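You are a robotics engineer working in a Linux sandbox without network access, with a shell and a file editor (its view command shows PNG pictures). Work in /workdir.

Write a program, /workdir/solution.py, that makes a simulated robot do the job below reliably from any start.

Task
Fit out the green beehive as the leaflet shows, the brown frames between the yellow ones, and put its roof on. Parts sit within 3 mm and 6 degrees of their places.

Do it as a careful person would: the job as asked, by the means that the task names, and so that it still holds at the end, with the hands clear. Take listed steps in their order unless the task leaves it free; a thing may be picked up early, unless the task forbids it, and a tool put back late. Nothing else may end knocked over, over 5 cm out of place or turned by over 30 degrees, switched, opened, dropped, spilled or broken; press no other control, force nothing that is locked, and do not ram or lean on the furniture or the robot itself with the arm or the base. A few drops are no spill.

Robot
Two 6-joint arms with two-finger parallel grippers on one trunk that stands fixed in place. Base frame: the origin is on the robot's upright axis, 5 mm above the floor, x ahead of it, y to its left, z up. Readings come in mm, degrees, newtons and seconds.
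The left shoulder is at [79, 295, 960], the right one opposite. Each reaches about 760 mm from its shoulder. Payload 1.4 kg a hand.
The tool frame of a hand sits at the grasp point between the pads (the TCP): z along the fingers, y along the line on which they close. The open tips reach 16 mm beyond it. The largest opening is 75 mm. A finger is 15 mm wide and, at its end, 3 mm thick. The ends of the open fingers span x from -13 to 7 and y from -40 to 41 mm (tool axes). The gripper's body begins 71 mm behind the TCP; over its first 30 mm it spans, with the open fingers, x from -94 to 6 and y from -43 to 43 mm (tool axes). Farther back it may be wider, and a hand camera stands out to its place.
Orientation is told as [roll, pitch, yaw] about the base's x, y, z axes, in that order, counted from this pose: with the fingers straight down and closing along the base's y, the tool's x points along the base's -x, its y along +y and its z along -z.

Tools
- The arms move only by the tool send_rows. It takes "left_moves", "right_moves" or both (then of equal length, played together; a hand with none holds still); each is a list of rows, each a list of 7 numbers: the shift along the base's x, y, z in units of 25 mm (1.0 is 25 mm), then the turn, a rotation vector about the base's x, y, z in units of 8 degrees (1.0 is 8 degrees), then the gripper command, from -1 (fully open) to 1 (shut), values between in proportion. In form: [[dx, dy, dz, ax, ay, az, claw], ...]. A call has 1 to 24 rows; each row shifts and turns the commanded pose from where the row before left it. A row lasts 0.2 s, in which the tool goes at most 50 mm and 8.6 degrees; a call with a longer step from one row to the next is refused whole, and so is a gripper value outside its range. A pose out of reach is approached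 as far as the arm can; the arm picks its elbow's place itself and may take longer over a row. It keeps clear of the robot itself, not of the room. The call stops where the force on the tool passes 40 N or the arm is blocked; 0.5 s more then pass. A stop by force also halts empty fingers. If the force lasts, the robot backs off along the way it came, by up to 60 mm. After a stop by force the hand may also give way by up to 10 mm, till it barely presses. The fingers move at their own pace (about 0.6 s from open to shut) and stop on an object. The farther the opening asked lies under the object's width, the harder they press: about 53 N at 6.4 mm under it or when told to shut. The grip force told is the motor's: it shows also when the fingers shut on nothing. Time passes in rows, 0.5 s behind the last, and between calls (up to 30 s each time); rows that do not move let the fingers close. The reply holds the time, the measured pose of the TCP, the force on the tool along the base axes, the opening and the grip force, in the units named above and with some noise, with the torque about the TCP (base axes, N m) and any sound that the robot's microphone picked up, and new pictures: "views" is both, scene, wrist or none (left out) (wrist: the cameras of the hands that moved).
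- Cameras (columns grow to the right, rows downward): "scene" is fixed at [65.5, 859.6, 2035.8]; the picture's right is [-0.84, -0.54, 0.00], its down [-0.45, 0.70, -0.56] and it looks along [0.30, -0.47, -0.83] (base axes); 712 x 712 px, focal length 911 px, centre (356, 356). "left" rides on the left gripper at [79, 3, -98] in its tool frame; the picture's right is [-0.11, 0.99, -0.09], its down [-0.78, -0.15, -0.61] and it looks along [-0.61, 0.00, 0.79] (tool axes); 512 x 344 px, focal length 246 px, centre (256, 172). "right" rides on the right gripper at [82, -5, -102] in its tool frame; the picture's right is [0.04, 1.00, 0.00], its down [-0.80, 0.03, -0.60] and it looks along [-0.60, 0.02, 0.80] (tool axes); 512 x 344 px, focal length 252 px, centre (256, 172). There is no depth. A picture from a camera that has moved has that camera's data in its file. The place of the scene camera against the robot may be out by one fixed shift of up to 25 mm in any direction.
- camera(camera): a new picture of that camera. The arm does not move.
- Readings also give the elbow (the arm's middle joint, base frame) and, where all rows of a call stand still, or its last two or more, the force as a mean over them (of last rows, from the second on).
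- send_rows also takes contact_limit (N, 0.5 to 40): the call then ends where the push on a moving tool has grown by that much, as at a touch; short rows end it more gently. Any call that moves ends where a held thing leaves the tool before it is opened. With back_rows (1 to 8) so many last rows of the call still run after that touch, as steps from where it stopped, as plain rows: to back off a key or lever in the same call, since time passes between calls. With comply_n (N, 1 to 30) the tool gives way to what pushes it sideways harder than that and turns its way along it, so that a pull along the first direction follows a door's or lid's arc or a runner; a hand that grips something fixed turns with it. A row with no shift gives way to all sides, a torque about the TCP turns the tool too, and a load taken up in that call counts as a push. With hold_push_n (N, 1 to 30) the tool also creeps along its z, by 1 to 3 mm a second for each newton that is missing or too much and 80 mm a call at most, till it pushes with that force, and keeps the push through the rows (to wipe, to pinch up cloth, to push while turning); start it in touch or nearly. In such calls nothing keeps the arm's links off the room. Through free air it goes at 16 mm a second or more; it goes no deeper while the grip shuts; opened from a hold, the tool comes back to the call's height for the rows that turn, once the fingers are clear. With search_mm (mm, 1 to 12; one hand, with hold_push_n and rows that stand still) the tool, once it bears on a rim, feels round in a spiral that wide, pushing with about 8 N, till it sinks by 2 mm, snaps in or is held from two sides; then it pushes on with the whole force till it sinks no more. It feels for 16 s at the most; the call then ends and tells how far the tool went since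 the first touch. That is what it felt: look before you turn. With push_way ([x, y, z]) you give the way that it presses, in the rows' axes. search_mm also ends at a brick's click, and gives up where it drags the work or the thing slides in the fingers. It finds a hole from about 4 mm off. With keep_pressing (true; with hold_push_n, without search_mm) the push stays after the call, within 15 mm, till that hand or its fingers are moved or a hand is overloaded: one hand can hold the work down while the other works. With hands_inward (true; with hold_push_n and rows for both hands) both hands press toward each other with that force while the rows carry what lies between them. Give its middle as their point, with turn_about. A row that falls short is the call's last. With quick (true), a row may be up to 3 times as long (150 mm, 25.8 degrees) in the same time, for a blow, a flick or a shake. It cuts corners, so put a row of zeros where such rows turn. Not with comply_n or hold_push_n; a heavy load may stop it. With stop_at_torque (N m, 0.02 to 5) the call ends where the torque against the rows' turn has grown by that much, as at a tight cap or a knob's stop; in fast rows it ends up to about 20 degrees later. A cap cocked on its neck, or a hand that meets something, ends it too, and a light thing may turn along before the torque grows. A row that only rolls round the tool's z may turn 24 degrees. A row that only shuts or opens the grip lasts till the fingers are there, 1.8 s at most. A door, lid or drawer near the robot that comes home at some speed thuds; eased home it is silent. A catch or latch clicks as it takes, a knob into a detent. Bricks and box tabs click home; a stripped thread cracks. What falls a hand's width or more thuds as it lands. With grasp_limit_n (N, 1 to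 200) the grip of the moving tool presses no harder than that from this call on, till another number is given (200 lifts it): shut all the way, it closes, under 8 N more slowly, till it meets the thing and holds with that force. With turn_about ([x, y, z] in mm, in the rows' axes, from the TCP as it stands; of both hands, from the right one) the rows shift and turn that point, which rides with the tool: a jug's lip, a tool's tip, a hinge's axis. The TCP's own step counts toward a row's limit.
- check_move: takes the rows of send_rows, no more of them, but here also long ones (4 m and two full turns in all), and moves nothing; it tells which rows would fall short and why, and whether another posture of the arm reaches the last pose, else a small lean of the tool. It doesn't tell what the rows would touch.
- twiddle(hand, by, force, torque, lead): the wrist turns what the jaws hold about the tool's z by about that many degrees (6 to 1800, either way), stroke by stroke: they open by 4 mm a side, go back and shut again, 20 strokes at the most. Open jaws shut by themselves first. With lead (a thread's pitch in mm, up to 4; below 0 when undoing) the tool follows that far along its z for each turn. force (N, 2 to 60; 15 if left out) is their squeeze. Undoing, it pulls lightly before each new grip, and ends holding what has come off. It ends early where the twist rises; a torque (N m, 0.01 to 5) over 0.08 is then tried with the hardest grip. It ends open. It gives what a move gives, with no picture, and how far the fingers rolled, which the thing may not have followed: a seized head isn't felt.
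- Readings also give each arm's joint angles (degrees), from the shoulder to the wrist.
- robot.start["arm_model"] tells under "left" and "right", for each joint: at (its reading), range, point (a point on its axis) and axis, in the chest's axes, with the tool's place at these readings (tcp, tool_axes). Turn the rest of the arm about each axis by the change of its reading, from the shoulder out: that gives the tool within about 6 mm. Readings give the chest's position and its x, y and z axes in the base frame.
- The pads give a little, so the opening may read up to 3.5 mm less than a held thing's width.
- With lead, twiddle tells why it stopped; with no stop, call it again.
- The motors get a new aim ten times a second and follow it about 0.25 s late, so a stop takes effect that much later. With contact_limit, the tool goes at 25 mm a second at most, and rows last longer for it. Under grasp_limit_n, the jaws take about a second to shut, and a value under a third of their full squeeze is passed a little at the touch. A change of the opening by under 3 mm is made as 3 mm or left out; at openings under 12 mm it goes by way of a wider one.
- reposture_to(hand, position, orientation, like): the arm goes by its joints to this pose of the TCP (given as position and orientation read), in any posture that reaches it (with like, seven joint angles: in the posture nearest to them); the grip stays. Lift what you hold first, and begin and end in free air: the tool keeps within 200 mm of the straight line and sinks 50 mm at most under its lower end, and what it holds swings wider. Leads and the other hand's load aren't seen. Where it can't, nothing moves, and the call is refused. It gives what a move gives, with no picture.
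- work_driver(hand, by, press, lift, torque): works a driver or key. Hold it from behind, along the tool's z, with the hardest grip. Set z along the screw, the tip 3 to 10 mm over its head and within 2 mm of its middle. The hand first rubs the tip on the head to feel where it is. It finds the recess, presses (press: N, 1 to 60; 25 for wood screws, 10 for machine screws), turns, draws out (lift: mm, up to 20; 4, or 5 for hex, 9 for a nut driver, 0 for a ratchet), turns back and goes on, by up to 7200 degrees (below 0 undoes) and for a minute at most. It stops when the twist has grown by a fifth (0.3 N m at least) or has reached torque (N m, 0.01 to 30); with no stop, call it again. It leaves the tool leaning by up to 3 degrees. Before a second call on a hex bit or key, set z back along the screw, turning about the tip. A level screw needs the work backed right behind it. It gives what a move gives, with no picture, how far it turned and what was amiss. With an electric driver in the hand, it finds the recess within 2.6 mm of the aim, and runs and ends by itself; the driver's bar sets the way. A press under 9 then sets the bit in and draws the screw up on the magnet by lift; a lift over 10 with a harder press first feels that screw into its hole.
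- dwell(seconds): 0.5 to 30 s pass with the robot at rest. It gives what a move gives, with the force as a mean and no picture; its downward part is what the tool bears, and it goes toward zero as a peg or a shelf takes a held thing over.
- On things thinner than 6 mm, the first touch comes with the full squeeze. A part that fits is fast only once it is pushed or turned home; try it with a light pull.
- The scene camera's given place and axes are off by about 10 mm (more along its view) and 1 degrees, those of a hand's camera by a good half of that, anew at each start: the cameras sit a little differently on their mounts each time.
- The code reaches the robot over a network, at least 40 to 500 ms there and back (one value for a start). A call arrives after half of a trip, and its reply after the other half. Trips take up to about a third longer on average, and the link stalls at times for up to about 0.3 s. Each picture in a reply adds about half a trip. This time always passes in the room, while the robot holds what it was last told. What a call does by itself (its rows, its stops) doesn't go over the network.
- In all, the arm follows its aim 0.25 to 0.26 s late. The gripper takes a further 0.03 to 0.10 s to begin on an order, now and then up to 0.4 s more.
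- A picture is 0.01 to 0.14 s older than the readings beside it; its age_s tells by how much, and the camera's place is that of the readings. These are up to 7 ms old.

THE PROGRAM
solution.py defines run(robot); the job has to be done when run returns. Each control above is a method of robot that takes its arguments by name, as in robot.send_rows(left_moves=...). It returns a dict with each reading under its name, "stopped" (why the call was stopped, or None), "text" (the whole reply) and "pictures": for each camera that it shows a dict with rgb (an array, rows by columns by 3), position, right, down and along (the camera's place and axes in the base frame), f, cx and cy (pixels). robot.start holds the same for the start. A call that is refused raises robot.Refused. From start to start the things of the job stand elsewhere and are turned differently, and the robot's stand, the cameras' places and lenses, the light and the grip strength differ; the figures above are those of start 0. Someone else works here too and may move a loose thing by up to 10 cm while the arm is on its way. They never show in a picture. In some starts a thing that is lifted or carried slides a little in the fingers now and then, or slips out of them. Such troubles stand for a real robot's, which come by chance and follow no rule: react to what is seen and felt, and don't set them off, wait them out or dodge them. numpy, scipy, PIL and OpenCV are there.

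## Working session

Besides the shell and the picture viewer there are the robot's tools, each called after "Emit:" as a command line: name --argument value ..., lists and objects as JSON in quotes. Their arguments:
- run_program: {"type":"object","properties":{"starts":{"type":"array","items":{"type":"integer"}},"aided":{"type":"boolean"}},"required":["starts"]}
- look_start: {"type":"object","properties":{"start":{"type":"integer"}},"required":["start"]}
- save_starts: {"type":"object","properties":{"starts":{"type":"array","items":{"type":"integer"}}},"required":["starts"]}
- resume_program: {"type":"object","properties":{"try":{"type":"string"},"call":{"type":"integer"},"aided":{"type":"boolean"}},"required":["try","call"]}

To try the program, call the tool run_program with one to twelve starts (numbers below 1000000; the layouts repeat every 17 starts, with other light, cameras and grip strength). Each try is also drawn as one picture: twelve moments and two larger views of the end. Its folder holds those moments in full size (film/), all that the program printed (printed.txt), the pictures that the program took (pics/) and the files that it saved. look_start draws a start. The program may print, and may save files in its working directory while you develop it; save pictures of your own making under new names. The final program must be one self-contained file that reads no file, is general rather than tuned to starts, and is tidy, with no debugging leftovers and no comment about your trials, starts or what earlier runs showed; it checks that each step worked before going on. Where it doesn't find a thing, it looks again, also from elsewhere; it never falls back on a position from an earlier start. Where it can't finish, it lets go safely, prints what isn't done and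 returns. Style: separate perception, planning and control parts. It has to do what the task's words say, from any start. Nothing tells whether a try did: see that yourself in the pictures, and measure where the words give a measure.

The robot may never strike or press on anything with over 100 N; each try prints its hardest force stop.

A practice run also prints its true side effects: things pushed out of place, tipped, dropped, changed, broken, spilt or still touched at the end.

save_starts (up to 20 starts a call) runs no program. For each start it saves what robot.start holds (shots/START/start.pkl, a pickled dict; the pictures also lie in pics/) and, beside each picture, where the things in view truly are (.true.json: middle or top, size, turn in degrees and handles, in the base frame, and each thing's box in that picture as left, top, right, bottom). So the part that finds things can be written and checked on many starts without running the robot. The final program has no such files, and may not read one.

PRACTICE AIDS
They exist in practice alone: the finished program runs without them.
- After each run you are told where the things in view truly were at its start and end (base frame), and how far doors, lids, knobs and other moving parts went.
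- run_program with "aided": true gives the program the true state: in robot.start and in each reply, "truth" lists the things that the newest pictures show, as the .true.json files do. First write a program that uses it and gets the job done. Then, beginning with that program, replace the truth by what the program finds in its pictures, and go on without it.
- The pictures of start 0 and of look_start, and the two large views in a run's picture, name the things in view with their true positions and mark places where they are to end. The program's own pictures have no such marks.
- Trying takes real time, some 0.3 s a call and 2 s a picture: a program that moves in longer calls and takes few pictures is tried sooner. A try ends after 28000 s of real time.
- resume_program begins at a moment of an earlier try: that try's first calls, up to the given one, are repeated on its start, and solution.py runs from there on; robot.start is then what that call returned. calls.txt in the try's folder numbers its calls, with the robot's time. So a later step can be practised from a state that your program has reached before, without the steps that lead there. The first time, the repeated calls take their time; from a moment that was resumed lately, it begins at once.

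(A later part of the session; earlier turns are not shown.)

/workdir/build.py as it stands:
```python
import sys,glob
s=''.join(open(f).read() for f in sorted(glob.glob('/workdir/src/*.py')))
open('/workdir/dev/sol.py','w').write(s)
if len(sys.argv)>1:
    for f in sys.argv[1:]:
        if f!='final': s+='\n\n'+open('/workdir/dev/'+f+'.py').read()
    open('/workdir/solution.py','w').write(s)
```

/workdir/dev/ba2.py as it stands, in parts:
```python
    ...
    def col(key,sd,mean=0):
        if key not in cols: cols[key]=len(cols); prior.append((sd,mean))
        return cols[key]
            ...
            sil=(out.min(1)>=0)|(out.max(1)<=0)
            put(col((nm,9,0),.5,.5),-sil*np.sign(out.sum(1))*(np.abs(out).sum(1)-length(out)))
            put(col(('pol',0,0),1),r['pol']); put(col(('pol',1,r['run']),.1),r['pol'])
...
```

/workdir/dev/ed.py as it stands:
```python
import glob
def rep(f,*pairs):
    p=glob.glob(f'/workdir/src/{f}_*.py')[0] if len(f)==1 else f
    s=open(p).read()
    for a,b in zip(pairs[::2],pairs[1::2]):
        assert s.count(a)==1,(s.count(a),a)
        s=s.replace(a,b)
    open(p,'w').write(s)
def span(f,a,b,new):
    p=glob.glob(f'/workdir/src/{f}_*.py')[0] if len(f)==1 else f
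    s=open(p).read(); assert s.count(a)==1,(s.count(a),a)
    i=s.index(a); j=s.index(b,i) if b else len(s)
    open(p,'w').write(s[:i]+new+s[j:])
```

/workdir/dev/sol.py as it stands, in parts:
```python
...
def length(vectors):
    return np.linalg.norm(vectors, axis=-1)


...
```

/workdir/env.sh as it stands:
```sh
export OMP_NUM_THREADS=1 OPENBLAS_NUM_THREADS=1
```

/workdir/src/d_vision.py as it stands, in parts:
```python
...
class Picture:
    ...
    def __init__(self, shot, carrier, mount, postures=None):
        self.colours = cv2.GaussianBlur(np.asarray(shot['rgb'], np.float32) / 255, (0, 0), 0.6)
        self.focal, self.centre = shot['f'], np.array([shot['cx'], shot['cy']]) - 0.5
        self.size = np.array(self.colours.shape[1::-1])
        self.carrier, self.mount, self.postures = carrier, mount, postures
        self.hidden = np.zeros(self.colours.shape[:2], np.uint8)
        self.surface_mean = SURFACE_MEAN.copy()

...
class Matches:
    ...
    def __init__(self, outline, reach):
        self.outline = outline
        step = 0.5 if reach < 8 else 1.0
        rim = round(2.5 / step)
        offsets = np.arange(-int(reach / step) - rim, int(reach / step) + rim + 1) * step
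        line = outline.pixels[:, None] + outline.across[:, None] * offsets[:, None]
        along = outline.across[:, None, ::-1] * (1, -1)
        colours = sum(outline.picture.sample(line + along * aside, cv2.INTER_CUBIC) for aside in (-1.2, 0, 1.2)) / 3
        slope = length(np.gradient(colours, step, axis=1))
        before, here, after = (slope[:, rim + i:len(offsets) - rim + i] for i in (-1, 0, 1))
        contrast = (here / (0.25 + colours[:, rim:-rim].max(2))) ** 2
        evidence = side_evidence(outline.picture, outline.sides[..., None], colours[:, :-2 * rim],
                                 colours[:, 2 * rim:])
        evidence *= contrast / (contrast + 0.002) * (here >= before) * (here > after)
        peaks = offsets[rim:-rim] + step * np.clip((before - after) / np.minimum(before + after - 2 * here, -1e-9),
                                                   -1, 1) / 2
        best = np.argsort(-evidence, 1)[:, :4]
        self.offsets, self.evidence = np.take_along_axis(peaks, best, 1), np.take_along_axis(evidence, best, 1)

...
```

```bash
cd /workdir && sed -i 's/,-sil\*np.sign/,-1.*sil*np.sign/' dev/ba2.py; . ./env.sh; time python dev/ba2.py solve free
```

```text
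259986 10302 mad 0.22861062139343288 pol [np.float64(-0.43), np.float64(-0.18), np.float64(0.18), np.float64(0.12), np.float64(-0.22), np.float64(-0.03), np.float64(0.14), np.float64(0.01), np.float64(-0.03)]
hive x 2.2>2.37? 8.1>7.95 11.7>11.79? 14.4>14.55? 21.1>21.05 22.2>22.11? 25.2>25.07 29.5>29.39 30.2>30.25 32.1>31.79? 33.1>33.40? 34.4>34.18 34.5>34.52? 37.4>37.00 39.4>39.31 42.4>42.29 45.8>45.82? 47.5>47.28? 63.4>63.32 66.1>65.80? 66.4>66.26 68.4>68.50 69.2>69.40? 71.3>70.97 71.4>71.41 75.6>75.37 76.3>76.18 79.7>79.36 79.8>79.82? 80.6>80.49 86.4>85.94? 89.5>89.25? 92.7>92.44 100>99.75? 105>105.50 105.5>105.66? 106.9>106.71 116.1>116.09 122.8>122.67 | y 54.1>53.93 63.3>63.25 70>70.03 70.2>70.42 75.5>75.63 78.3>78.35 98.1>98.26 102.3>102.35 | z 1.1>1.31 7.2>7.41 13.5>13.82 13.9>14.28 17>17.38 18>18.37 21>21.36 23>23.25 41>41.67 55.3>55.61 59>59.32 119>118.92 125.7>125.68 135>135.02 142.5>142.54 | b 0>0.43
rack x 8>7.83? 27.5>27.52? 48.5>48.55? 65.5>65.35? 87>86.57? 88>87.56 97>97.02 | y 55.4>55.13 64>64.16 | z 4.4>4.73 92>91.95 112>111.99? 116.7>116.90 | b 0>0.57
holder x 60>60.40 | y 1.8>2.37 4>4.03 7.4>7.36 13.2>13.77 25>25.22 | z 5.5>5.40 28>28.33 | b 0>0.58
landing board x 14.6>14.63 35.15>35.00 | y 16.4>16.34 26>25.94 | z 5.1>5.23 21.3>21.22 | b 0>0.06
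vent slide x 6.7>6.73 20>19.99 | y 2.05>2.06 21.8>21.74 | z 44.4>44.43 59.5>59.61 60>60.03 | b 0>0.33
feeder x 8.8>8.98 21.2>21.15 23.2>23.37 | y 48.3>48.09 50.3>50.25 61.9>61.96 | z 3>2.68 70>70.03? 83.7>83.92 | b 0>1.05
float x 5.9>5.88? 19.1>19.26 | y 45.8>45.87 | z 6.6>7.09 75>75.21 | r 5.9>5.95 | b 0>0.71
excluder x 1.8>1.70 6.15>6.00 | y 52.7>52.63 62>62.05 | z 103.5>103.30 117>116.79 | b 0>0.20
honey frame x 8.95>8.85 9>8.89 | y 48.85>48.83 62>61.98 | z 92.2>91.83 106>105.69 | b 0>0.05
crown board x 21.75>21.68 44.9>44.98? 95.2>95.10? 115>114.72 | y 7.65>7.67 62.2>62.16 | z 7>7.72 25>25.21 | r 11.3>11.46 15.8>15.95 | X 11.3>0.15 15.8>-0.06 | Y 11.3>0.05 15.8>-0.08 | b 0>0.11
feed bung x 15>15.01? 19.65>19.67? | z 8>7.92 23.8>24.41 | r 15>15.19 19.65>19.85 | b 0>1.13
cell plug x 10.5>10.42? 15.25>15.23? | y 10.5>10.36? | z 8>8.25 23.6>24.18 | r 10.5>10.61 15.25>15.37 | b 0>0.77
roof x 49.35>49.30 131>130.70 131.25>130.95 | y 8>8.04 78.5>78.31 78.6>78.27 | z 34>33.65 39.7>39.75 60.8>60.96 | b 0>0.46
real	0m3.428s
user	0m3.136s
sys	0m0.283s
```

```bash
cd /workdir/dev && python - <<'E'
from ed import rep
rep('d',"self.colours = cv2.GaussianBlur(np.asarray(shot['rgb'], np.float32) / 255, (0, 0), 0.6)","self.colours = np.sqrt(cv2.GaussianBlur(np.asarray(shot['rgb'], np.float32) ** 2, (0, 0), 0.6)) / 255",
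'''        slope = length(np.gradient(colours, step, axis=1))
        before, here, after = (slope[:, rim + i:len(offsets) - rim + i] for i in (-1, 0, 1))
        contrast = (here / (0.25 + colours[:, rim:-rim].max(2))) ** 2
''','''        # A lens blurs the light, which is about the square of the colour, so an edge lies where that is steepest.
        slope, light_slope = (length(np.gradient(values, step, axis=1)) for values in (colours, colours ** 2))
        before, here, after = (light_slope[:, rim + i:len(offsets) - rim + i] for i in (-1, 0, 1))
        contrast = (slope / (0.25 + colours.max(2)))[:, rim:-rim] ** 2
''')
rep('/workdir/dev/ba2.py',"col((nm,9,0),.5,.5)","col((nm,9,0),.001,0)")
E
cd ..; python build.py; . ./env.sh; (python dev/ba2.py collect '012_start[0-4]' 012_start10 & python dev/ba2.py collect '012_start[7-9]'; wait) >/dev/null; python dev/ba2.py solve free
```

```text
257345 10308 mad 0.22933239545356357 pol [np.float64(0.03), np.float64(-0.04), np.float64(0.06), np.float64(0.03), np.float64(-0.04), np.float64(0.02), np.float64(0.01), np.float64(-0.0), np.float64(-0.03)]
hive x 2.2>2.32? 8.1>7.99 11.7>11.71? 14.4>14.45? 21.1>20.97 22.2>22.21? 25.2>25.14 29.5>29.30 30.2>30.34 32.1>31.85? 33.1>33.37? 34.4>34.12 34.5>34.47? 37.4>37.01 39.4>39.28 42.4>42.33 45.8>45.70? 47.5>47.41? 63.4>63.32 66.1>65.85? 66.4>66.31 68.4>68.57 69.2>69.42? 71.3>71.06? 71.4>71.48 75.6>75.30 76.3>76.27 79.7>79.47 79.8>79.76? 80.6>80.48 86.4>86.05? 89.5>89.32? 92.7>92.38 100>99.84? 105>105.55 105.5>105.67? 106.9>106.75 116.1>116.08 122.8>122.59 | y 54.1>54.09 63.3>63.27 70>69.96 70.2>70.20 75.5>75.55 78.3>78.19 98.1>98.06 102.3>102.25 | z 1.1>1.37 7.2>7.22 13.5>14.14 13.9>14.18 17>17.12 18>18.38 21>21.19 23>23.19 41>41.50 55.3>55.46 59>59.19 119>118.94 125.7>125.61 135>134.87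 142.5>142.45 | b 0>0.00
rack x 8>7.94? 27.5>27.45? 48.5>48.68? 65.5>65.25? 87>86.70? 88>87.76 97>96.92 | y 55.4>55.28 64>64.03 | z 4.4>4.57 92>92.10 112>111.88? 116.7>116.69 | b 0>0.00
holder x 60>60.44 | y 1.8>2.25 4>3.81 7.4>7.49 13.2>13.67 25>25.23 | z 5.5>5.13 28>28.01 | b 0>0.00
landing board x 14.6>14.61 35.15>34.98 | y 16.4>16.38 26>25.93 | z 5.1>5.19 21.3>21.20 | b 0>-0.00
vent slide x 6.7>6.67 20>19.96 | y 2.05>1.99 21.8>21.69 | z 44.4>44.42 59.5>59.43 60>59.86 | b 0>0.00
feeder x 8.8>8.71 21.2>21.30 23.2>23.18 | y 48.3>48.40 50.3>50.02 61.9>61.77 | z 3>2.37 70>70.14? 83.7>83.72 | b 0>0.00
float x 5.9>5.72? 19.1>19.13 | y 45.8>45.75 | z 6.6>6.74 75>74.89 | r 5.9>5.95 | b 0>0.00
excluder x 1.8>1.69 6.15>5.99 | y 52.7>52.56 62>62.00 | z 103.5>103.46 117>116.77 | b 0>0.00
honey frame x 8.95>8.86 9>8.89 | y 48.85>48.83 62>61.96 | z 92.2>91.88 106>105.70 | b 0>0.00
crown board x 21.75>21.69 44.9>44.94? 95.2>95.09? 115>114.72 | y 7.65>7.67 62.2>62.16 | z 7>7.64 25>25.18 | r 11.3>11.45 15.8>15.94 | X 11.3>0.15 15.8>-0.06 | Y 11.3>0.03 15.8>-0.08 | b 0>-0.00
feed bung x 15>15.10? 19.65>19.64? | z 8>8.40 23.8>23.80 | r 15>14.82 19.65>19.81 | b 0>0.00
cell plug x 10.5>10.35? 15.25>15.23? | y 10.5>10.41? | z 8>8.55 23.6>23.74 | r 10.5>10.47 15.25>15.35 | b 0>0.00
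roof x 49.35>49.16 131>130.61 131.25>130.90 | y 8>7.90 78.5>78.23 78.6>78.35 | z 34>33.54 39.7>39.54 60.8>60.68 | b 0>0.00
```

```bash
cd /workdir; wc -l src/*.py; cat src/a_geometry.py
```

```text
   202 src/a_geometry.py
   211 src/b_shapes.py
   296 src/c_belief.py
   668 src/d_vision.py
   475 src/e_planning.py
   281 src/g_control.py
   255 src/h_job.py
  2388 total
"""Fit out the model beehive as its leaflet shows, and put the roof on.

The file has five parts:
  models      the geometry of the robot and of the kit,
  perception  one Kalman filter over the arms' errors and all poses, fed by edges in the pictures,
  planning    grasps, hand-overs, viewpoints and paths that touch nothing,
  control     arm motion that allows for the friction in the joints,
  the job     the leaflet's steps, each checked before the next.

Lengths are in mm and angles in radians unless a name says otherwise. Poses are 4 x 4 matrices and
twists are (shift, rotation vector). The world frame has the base's axes, with z = 0 on the table top.
"""
import itertools
from contextlib import contextmanager, suppress
from dataclasses import dataclass, replace
from types import SimpleNamespace

import cv2
import numpy as np
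from scipy.linalg import block_diag
from scipy.spatial.transform import Rotation

# ======================================================================================================
# Models: poses
# ======================================================================================================

DEG = np.pi / 180
X, Y, Z = np.eye(3)
BOTH_WAYS = (-1, 1)


def placed(position=(0, 0, 0), rotation=np.eye(3)):
    position, rotation = np.asarray(position, float), np.asarray(rotation, float)
    pose = np.zeros(np.broadcast_shapes(position.shape[:-1], rotation.shape[:-2]) + (4, 4))
    pose[..., :3, :3], pose[..., :3, 3], pose[..., 3, 3] = rotation, position, 1
    return pose


def turned(axis, angle):
    """A turn about the x, y or z axis (0, 1 or 2)."""
    i, j = (axis + 1) % 3, (axis + 2) % 3
    pose = np.zeros(np.shape(angle) + (4, 4))
    pose[..., axis, axis] = pose[..., 3, 3] = 1
    pose[..., i, i] = pose[..., j, j] = np.cos(angle)
    pose[..., j, i] = np.sin(angle)
    pose[..., i, j] = -pose[..., j, i]
    return pose


def moved(twist):
    twist = np.array(twist, float)
    return placed(twist[..., :3], Rotation.from_rotvec(twist[..., 3:]).as_matrix())


def twist_of(pose):
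    return np.concatenate([pose[..., :3, 3], Rotation.from_matrix(pose[..., :3, :3]).as_rotvec()], -1)


def inverse(pose):
    back = pose[..., :3, :3].swapaxes(-1, -2)
    return placed(-(back @ pose[..., :3, 3:])[..., 0], back)


def carry(pose, points):
    return points @ pose[..., :3, :3].swapaxes(-1, -2) + pose[..., None, :3, 3]


def adjoint(pose):
    """Maps a twist in the frame `pose` to the same motion told in the outer frame."""
    (x, y, z), rotation = pose[:3, 3], pose[:3, :3]
    out = np.zeros((6, 6))
    out[:3, :3] = out[3:, 3:] = rotation
    out[:3, 3:] = np.array([[0, -z, y], [z, 0, -x], [-y, x, 0]]) @ rotation
    return out


def length(vectors):
    return np.linalg.norm(vectors, axis=-1)


def unit(vectors):
    return vectors / (length(vectors)[..., None] + 1e-12)


def grid(*axes):
    return np.array(list(itertools.product(*axes)), float)


def between(first, last, count):
    """Poses on the straight way from `first` to `last`, both included."""
    return first @ moved(np.outer(np.linspace(0, 1, count), twist_of(inverse(first) @ last)))


# ======================================================================================================
# Models: the robot
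# ======================================================================================================

SIDES = {'left': 1, 'right': -1}
SHOULDERS = {hand: np.array([60.0, 300 * side, 960]) for hand, side in SIDES.items()}
# For each joint: the offset from the joint before, the axis, and the sense of the turn.
LINKS = [((0, 0, 0), 2, 1), ((20, 0, 0), 1, 1), ((0, 0, 264), 1, 1),
         ((-60, 0, 245), 1, 1), ((0, 0, 74), 0, -1), ((0, 0, 0), 2, -1)]
FLANGE_TO_TOOL = placed((44, 0, 166.3))
JOINT_LOW = np.array([-145, -86, 22, -88, -88, -118]) * DEG
JOINT_HIGH = np.array([145, 116, 173, 88, 88, 118]) * DEG
# The link that bears a mass, the mass's place on it, and its kilograms.
MASSES = [(1, (0, 0, 132), 1.47), (2, (-54, 0, 122), 0.98), (3, (-55, 0, 62), 0.47),
          (4, (0, 0, 0), 0.40), (5, (0, 0, 75), 0.55)]
FULL_GAP = 75.0
PAD_MIDDLE = np.array([-1.5, 0, 9])
# Sections through a finger in the tool frame: z, x of its back and its front, and its thickness.
FINGER = np.array([[16.3, -5.7, 5.1, 2.3], [9, -12.8, 7.1, 2.3], [0, -20, 6.7, 4.2], [-10, -27.4, 6.7, 5.9],
                   [-20, -35.5, 7.1, 9.1], [-30, -43, 7.2, 13.4], [-40, -53, 7.2, 17.6],
                   [-50, -75, 7.2, 21.6], [-62, -94, 7.2, 23]])


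def link_frames(joints):
    """The frames of the six links and of the tool, from the foot of the arm."""
    frame, frames = np.eye(4), []
    for index, (offset, axis, sense) in enumerate(LINKS):
        step = turned(axis, sense * joints[..., index])
        step[..., :3, 3] = offset
        frame = frame @ step
        frames.append(frame)
    return np.stack(frames + [frame @ FLANGE_TO_TOOL], -3)


def joint_twists(frames):
    """One row for each joint: the twist that a turn of it gives, in the frame that `frames` are in."""
    axes = np.stack([sense * frames[..., i, :3, axis] for i, (_, axis, sense) in enumerate(LINKS)], -2)
    return np.concatenate([np.cross(frames[..., :6, :3, 3], axes), axes], -1)


def gravity_torques(frames):
    """The torque in N m that the arm's own weight puts on each joint."""
    twists = joint_twists(frames)
    torques = np.zeros(twists.shape[:-1])
    for link, place, mass in MASSES:
        point = carry(frames[..., link, :, :], np.array([place]))
        rise = twists[..., 2] + twists[..., 3] * point[..., 1] - twists[..., 4] * point[..., 0]
        torques[..., :link + 1] -= 9.81e-3 * mass * rise[..., :link + 1]
    return torques


def solve_joints(tool):
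    """The joint angles for tool poses told from the foot of the arm; NaN where they are too far."""
    wrist = (tool @ inverse(FLANGE_TO_TOOL))[..., :3, 3]
    swing = np.arctan2(wrist[..., 1], wrist[..., 0])
    in_plane = turned(2, -swing) @ tool
    pitch = np.arctan2(in_plane[..., 0, 2], in_plane[..., 2, 2]) % (2 * np.pi)
    out = length(wrist[..., :2]) - 20 - 74 * np.sin(pitch)
    up = wrist[..., 2] - 74 * np.cos(pitch)
    upper, fore = 264, np.hypot(60, 245)
    cosine = (out ** 2 + up ** 2 - upper ** 2 - fore ** 2) / (2 * upper * fore)
    bend = np.arccos(np.where(np.abs(cosine) > 1.05, np.nan, np.clip(cosine, -1, 1)))
    shoulder = np.arctan2(out, up) - np.arctan2(fore * np.sin(bend), upper + fore * cosine)
    elbow = bend + np.arctan2(60, 245)
    rest = turned(1, -pitch) @ in_plane
    return np.stack([swing, shoulder, elbow, pitch - shoulder - elbow,
                     np.arctan2(rest[..., 1, 2], rest[..., 2, 2]),
                     np.arctan2(rest[..., 0, 1], rest[..., 0, 0])], -1)


def joint_room(joints):
    """How far the joint nearest to a limit is from it; negative where there is no such posture."""
    return np.nan_to_num(np.minimum(joints - JOINT_LOW, JOINT_HIGH - joints).min(-1), nan=-1.0)


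def ball_row(first, last, radius, count):
    return np.c_[np.linspace(first, last, count), np.full(count, radius)]


def gripper_balls(gap, camera):
    """Balls (x, y, z, radius) in the tool frame that fill the gripper and its camera."""
    balls = []
    for z in (14.8, 10, 5, 0, -6, -13, -21, -30, -40, -54):
        back, front, thickness = (np.interp(-z, -FINGER[:, 0], FINGER[:, i]) for i in (1, 2, 3))
        radius = thickness / 2 + 0.3
        for side in BOTH_WAYS:
            y = side * (gap / 2 + radius)
            balls.append(ball_row((back + 0.7 * radius, y, z), (front - 0.8 * radius, y, z), radius, 4))
    balls += [ball_row((-82, y, -77), (-6, y, -77), 14, 4) for y in (-33, 0, 33)]
    balls += [ball_row((-44, 0, -105), (-44, 0, -170), 32, 3), ball_row((0, 0, -112), camera + (6, 0, -8), 8, 5),
              [[*(camera + (6, 0, -8)), 18]]]
    return np.vstack(balls)


def gripper_blocks(gap):
    """Corner sets in the tool frame whose convex hulls cover the fingers and their carriage."""
    blocks = [grid((-94, 8), np.multiply(BOTH_WAYS, max(52, gap / 2 + 26)), (-60, -90))]
    for side in BOTH_WAYS:
        sections = [grid((back, front), (side * gap / 2, side * (gap / 2 + thickness)), (z,))
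                    for z, back, front, thickness in FINGER]
        blocks += [np.vstack(pair) for pair in zip(sections, sections[1:])]
    return blocks


LINK_BALLS = {1: ball_row((0, 0, 0), (0, 0, 264), 46, 7),
              2: ball_row((-60, 0, 40), (-60, 0, 245), 40, 6),
              3: np.array([[0, 0, 35, 36], [-45, 0, 45, 36], [-68, 0, 74, 40]])}
# The bench that bears the arms, in the base frame: lowest and highest corner.
TRUNK = np.array([[-200.0, -460, 805], [160, 460, 895]])
```

```bash
cd /workdir; cat src/b_shapes.py
```

```text
# ======================================================================================================
# Models: the kit
# ======================================================================================================

# Looks of each material as (log brightness, log red/green, log green/blue): the mean on faces that are
# turned up, the mean on the others, and the spread.
MATERIALS = {
    'table': ((-0.50, 0.14, 0.32), (-0.50, 0.14, 0.32), (0.40, 0.06, 0.08)),
    'black': ((-2.00, 0.03, 0.12), (-2.00, 0.03, 0.12), (0.30, 0.10, 0.12)),
    'robot': ((-1.40, 0.02, 0.03), (-1.40, 0.02, 0.03), (0.45, 0.09, 0.12)),
    'green': ((-1.00, -0.22, 0.48), (-1.05, -0.23, 0.51), (0.50, 0.09, 0.12)),
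    'liner': ((-0.70, 0.18, 0.40), (-0.70, 0.18, 0.40), (0.45, 0.09, 0.13)),
    'metal': ((-0.75, -0.02, 0.13), (-0.86, 0.10, 0.30), (0.38, 0.09, 0.12)),
    'lid': ((-0.62, 0.08, 0.15), (-0.78, 0.12, 0.28), (0.30, 0.07, 0.11)),
    'blue': ((-0.75, -0.38, -0.35), (-1.24, -0.34, -0.34), (0.55, 0.20, 0.18)),
    'cork': ((-0.85, 0.34, 0.48), (-1.50, 0.43, 0.55), (0.30, 0.07, 0.11)),
    'handle': ((-0.65, 0.31, 0.45), (-1.15, 0.40, 0.50), (0.28, 0.08, 0.11)),
    'board': ((-0.83, 0.31, 0.24), (-1.65, 0.39, 0.30), (0.30, 0.09, 0.10)),
    'pale': ((-0.15, 0.07, 0.19), (-0.80, 0.20, 0.37), (0.33, 0.07, 0.10)),
    'wood': ((-1.21, 0.33, 0.43), (-1.42, 0.40, 0.47), (0.42, 0.08, 0.13)),
    'dark wood': ((-1.30, 0.32, 0.40), (-1.72, 0.34, 0.38), (0.40, 0.09, 0.16)),
    'white': ((-0.08, 0.01, 0.03), (-0.65, 0.08, 0.15), (0.28, 0.06, 0.10)),
    'yellow': ((-0.45, 0.11, 0.97), (-1.00, 0.23, 1.04), (0.38, 0.10, 0.26)),
    'brown': ((-0.90, 0.47, 0.33), (-1.50, 0.54, 0.37), (0.35, 0.11, 0.12)),
    'any bar': ((-0.66, 0.29, 0.62), (-1.30, 0.39, 0.70), (0.40, 0.22, 0.36)),
    'comb': ((-0.70, 0.24, 0.48), (-1.20, 0.27, 0.44), (0.58, 0.12, 0.16)),
    'grating': ((-0.50, 0.06, 0.12), (-1.10, 0.15, 0.25), (0.50, 0.10, 0.17)),
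    'vent': ((-0.45, 0.04, 0.08), (-1.00, 0.15, 0.26), (0.38, 0.07, 0.11)),
    'orange': ((-0.65, 0.44, 0.82), (-1.20, 0.70, 0.86), (0.28, 0.12, 0.25)),
    'red': ((-0.99, 1.02, 0.13), (-1.55, 1.13, 0.26), (0.32, 0.26, 0.14)),
}
MATERIAL_INDEX = {name: index for index, name in enumerate(MATERIALS)}
BOX, POST, HOLE = range(3)


def box(xs, ys, zs, material):
    low, high = np.sort([xs, ys, zs]).T
    return BOX, low, high, MATERIAL_INDEX[material]


def slab(width, depth, zs, material):
    return box((-width / 2, width / 2), (-depth / 2, depth / 2), zs, material)


def post(diameter, zs, material, at=(0, 0), kind=POST):
    """An upright cylinder; as a HOLE it is bored through the first solid of its shape."""
    half = np.array(BOTH_WAYS) * diameter / 2
    return (kind,) + box(at[0] + half, at[1] + half, zs, material)[1:]


class Shape:
    """A union of boxes and upright cylinders, with sample points along their edges."""

    SPACING = 2.0

    def __init__(self, solids):
        self.kind, self.low, self.high, self.material = (np.array(column) for column in zip(*solids))
        self.bounds = np.array([self.low.min(0), self.high.max(0)])
        self.middle = self.bounds.mean(0)
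        self.core = np.average((self.low + self.high) / 2, 0, np.prod(self.high - self.low, 1))
        self.radius = length(self.bounds[1] - self.middle)
        lines = [line for solid in zip(self.kind, self.low, self.high) for line in self._lines(*solid)]
        self.edge_points, self.edge_ways = (np.vstack(column) for column in zip(*lines))
        hull = np.vstack([points[np.unique(np.r_[0:len(points):8, -1])] for points, _ in lines])
        self.skin = hull[np.unique(np.round(hull / 4), axis=0, return_index=True)[1]]

    def _straight(self, first, last):
        count = max(1, int(length(last - first) / self.SPACING))
        shares = (np.arange(count)[:, None] + 0.9) / (count + 0.8)
        return first + shares * (last - first), np.tile(unit(last - first), (count, 1))

    def _lines(self, kind, low, high):
        if kind == BOX:
            corners = grid(*zip(low, high))
            return [self._straight(a, b) for a, b in itertools.combinations(corners, 2) if (a != b).sum() == 1]
        radius = (high[0] - low[0]) / 2
        angles = np.linspace(0, 2 * np.pi, int(2 * np.pi * radius / self.SPACING), endpoint=False)
        spokes = np.c_[np.cos(angles), np.sin(angles), 0 * angles]
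        return [(np.r_[low[:2] + radius, z] + radius * spokes, np.cross(Z, spokes)) for z in (low[2], high[2])]

    def edges(self, eye):
        """Points and directions of the edges, with the outlines of the cylinders as seen from `eye`."""
        lines = [(self.edge_points, self.edge_ways)]
        for low, high in zip(self.low[self.kind == POST], self.high[self.kind == POST]):
            radius = (high[0] - low[0]) / 2
            away = eye[:2] - low[:2] - radius
            for side in BOTH_WAYS:
                angle = np.arctan2(away[1], away[0]) + side * np.arccos(radius / max(length(away), radius))
                foot = low[:2] + radius * (1 + np.array([np.cos(angle), np.sin(angle)]))
                lines.append(self._straight(np.r_[foot, low[2]], np.r_[foot, high[2]]))
        return [np.vstack(column) for column in zip(*lines)]

    def cast(self, eye, rays):
        """For each ray: how far it goes, and the material and the outward normal where it ends."""
        rays = np.where(np.abs(rays) < 1e-9, 1e-9, rays)
        first, second = ((bound - eye).T[:, None] / rays.T[..., None]
                         for bound in (self.low + 0.02, self.high - 0.02))
        near, far = np.minimum(first, second), np.maximum(first, second)
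        for i in np.flatnonzero(self.kind != BOX):
            away = eye[:2] - (self.low[i, :2] + self.high[i, :2]) / 2
            radius = (self.high[i, 0] - self.low[i, 0]) / 2 + (0.05 if self.kind[i] == HOLE else -0.05)
            a, b = (rays[:, :2] ** 2).sum(1), rays[:, :2] @ away
            square = b * b - a * (away @ away - radius ** 2)
            root = np.where(square > 0, np.sqrt(np.abs(square)), -1e3)
            near[:2, :, i], far[:2, :, i] = (-b - root) / a, (-b + root) / a
        entry = near.max(0)
        for i in np.flatnonzero(self.kind == HOLE):
            inside = (entry[:, 0] >= near[0, :, i]) & (entry[:, 0] <= far[0, :, i])
            entry[inside, 0] = near[0, inside, 0] = far[0, inside, i]
            entry[:, i] = np.inf
        entry[(entry > far.min(0)) | (entry < 0)] = np.inf
        each, solid = np.arange(len(rays)), entry.argmin(1)
        normals = -np.sign(rays) * np.eye(3)[near[:, each, solid].argmax(0)]
        return entry[each, solid], self.material[solid], normals

    def distance(self, points):
        """The signed distance of points from the shape, its holes taken as filled."""
        solid = self.kind != HOLE
        half = (self.high - self.low)[solid] / 2
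        offsets = np.abs(points[:, None] - self.low[solid] - half)
        posts = self.kind[solid] == POST
        offsets[:, posts, 0], offsets[:, posts, 1] = length(offsets[:, posts, :2]), 0
        return outside(offsets - half).min(1)


def outside(excess):
    """The signed distance from a box, given by how much a point exceeds its half sizes."""
    return length(np.maximum(excess, 0)) + np.minimum(excess.max(-1), 0)


# The hive's frame has its origin under the middle of the box, the feeder's end at +x, the front at -y.
FRONT, RIM, LEDGE = -70.0, 142.5, 119.0
ENTRANCE_X, VENT_X = -50.4, 55.4
FEED_HOLE, CELL_HOLE = (79.4, 30.1), (-56.2, 0)


def hive_solids():
    solids = [slab(245.6, 140, (0, 13.5), 'green')]
    spacers = [(-105, -100), (-79.8, -66.1), (-45.8, -32.1), (-11.7, 2.2), (22.2, 33.1), (47.5, 69.2),
               (89.5, 105.5)]
    for side in BOTH_WAYS:
        def pair(a, b, middle=0.0):
            return middle + side * a, middle + side * b
        solids += [box((-122.8, 122.8), pair(63.3, 70), (0, RIM), 'green'),
                   box(pair(116.1, 122.8), (-70, 70), (0, RIM), 'green'),
                   box((-116.1, 116.1), pair(54.1, 63.3), (13.5, LEDGE), 'liner'),
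                   box(pair(106.9, 116.1), (-63.3, 63.3), (13.5, 135), 'liner'),
                   box(pair(29.3, 42.3, ENTRANCE_X), (FRONT, FRONT - 32.3), (1.1, 7.2), 'metal'),
                   box(pair(36, 42.3, ENTRANCE_X), (FRONT, FRONT - 32.3), (7.2, 13.9), 'metal'),
                   box(pair(29.3, 42.3, ENTRANCE_X), (FRONT, FRONT - 28.1), (13.9, 17), 'metal')]
        solids += [box(xs, pair(54.1, 63.3), (LEDGE, 125.7), 'metal') for xs in spacers]
        for x in (ENTRANCE_X, VENT_X):
            solids += [box(pair(20.9, 25.2, x), (FRONT, FRONT - 5.5), (21, 59), 'metal'),
                       box(pair(16, 25.2, x), (FRONT - 5.5, FRONT - 8.3), (21, 55.3), 'metal')]
    for x in (ENTRANCE_X, VENT_X):
        solids += [box((x - 25.2, x + 25.2), (FRONT, FRONT - 8.3), (18, 21), 'metal'),
                   box((x - 13, x + 13), (FRONT, FRONT - 0.2), (23, 41), 'black')]
    return solids


def rack_solids():
    solids = [slab(194, 128, (0, 4.4), 'wood')]
    for ys in ((-64, -55.4), (55.4, 64)):
        solids.append(box((-97, 97), ys, (92, 112), 'wood'))
        for side in BOTH_WAYS:
            solids.append(box((88 * side, 97 * side), ys, (4.4, 92), 'wood'))
            solids += [box((a * side, b * side), ys, (112, 116.7), 'wood') for a, b in ((8, 27.5), (48.5, 65.5),
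                                                                                       (87, 97))]
    return solids


def feeder_solids():
    solids = [slab(46.4, 100.6, (0, 3), 'blue')]
    for side in BOTH_WAYS:
        solids += [box((21.2 * side, 23.2 * side), (-50.3, 50.3), (0, 83.7), 'blue'),
                   box((-23.2, 23.2), (48.3 * side, 50.3 * side), (0, 83.7), 'blue'),
                   box((-8.8, 8.8), (50.3 * side, 61.9 * side), (70, 83.7), 'blue')]
    return solids


def frame_solids(material):
    return [slab(18, 124, (92.2, 106), material), slab(17.9, 97.7, (0, 92.2), 'comb')]


def slide_solids(material):
    return [slab(40, 4.1, (0, 60), material), box((-6.7, 6.7), (-21.8, -2.05), (44.4, 59.5), material)]


SHAPES = {name: Shape(solids) for name, solids in {
    'hive': hive_solids(),
    'rack': rack_solids(),
    'holder': [slab(120, 50, (0, 5.5), 'dark wood'), box((-60, 60), (-4, 1.8), (5.5, 28), 'dark wood'),
               box((-60, 60), (7.4, 13.2), (5.5, 28), 'dark wood')],
    'landing board': [slab(70.3, 52, (0, 5.1), 'white'), box((-14.6, 14.6), (-26, -16.4), (5.1, 21.3), 'white')],
    'entrance slide': slide_solids('yellow'),
    'vent slide': slide_solids('vent'),
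    'feeder': feeder_solids(),
    'float': [slab(38.2, 91.6, (0, 6.6), 'cork'), post(11.8, (6.6, 75), 'handle')],
    'excluder': [slab(12.3, 124, (103.5, 117), 'white'), slab(3.6, 105.4, (0, 103.5), 'grating')],
    'any frame': frame_solids('any bar'),
    'brood frame': frame_solids('brown'),
    'honey frame': frame_solids('yellow'),
    'crown board': [slab(230, 124.4, (0, 7), 'board'), slab(43.5, 15.3, (7, 25), 'pale'),
                    post(31.6, (0, 7), 'board', FEED_HOLE, HOLE), post(22.6, (0, 7), 'board', CELL_HOLE, HOLE)],
    'feed bung': [post(39.3, (8, 23.8), 'red'), post(30, (0, 8), 'red')],
    'cell plug': [post(30.5, (8, 23.6), 'orange'), post(21, (0, 8), 'orange')],
    'roof': [slab(98.7, 16, (39.7, 60.8), 'handle'), slab(262, 157, (34, 39.7), 'lid'),
             slab(262.5, 157.2, (0, 34), 'green')],
}.items()}
```

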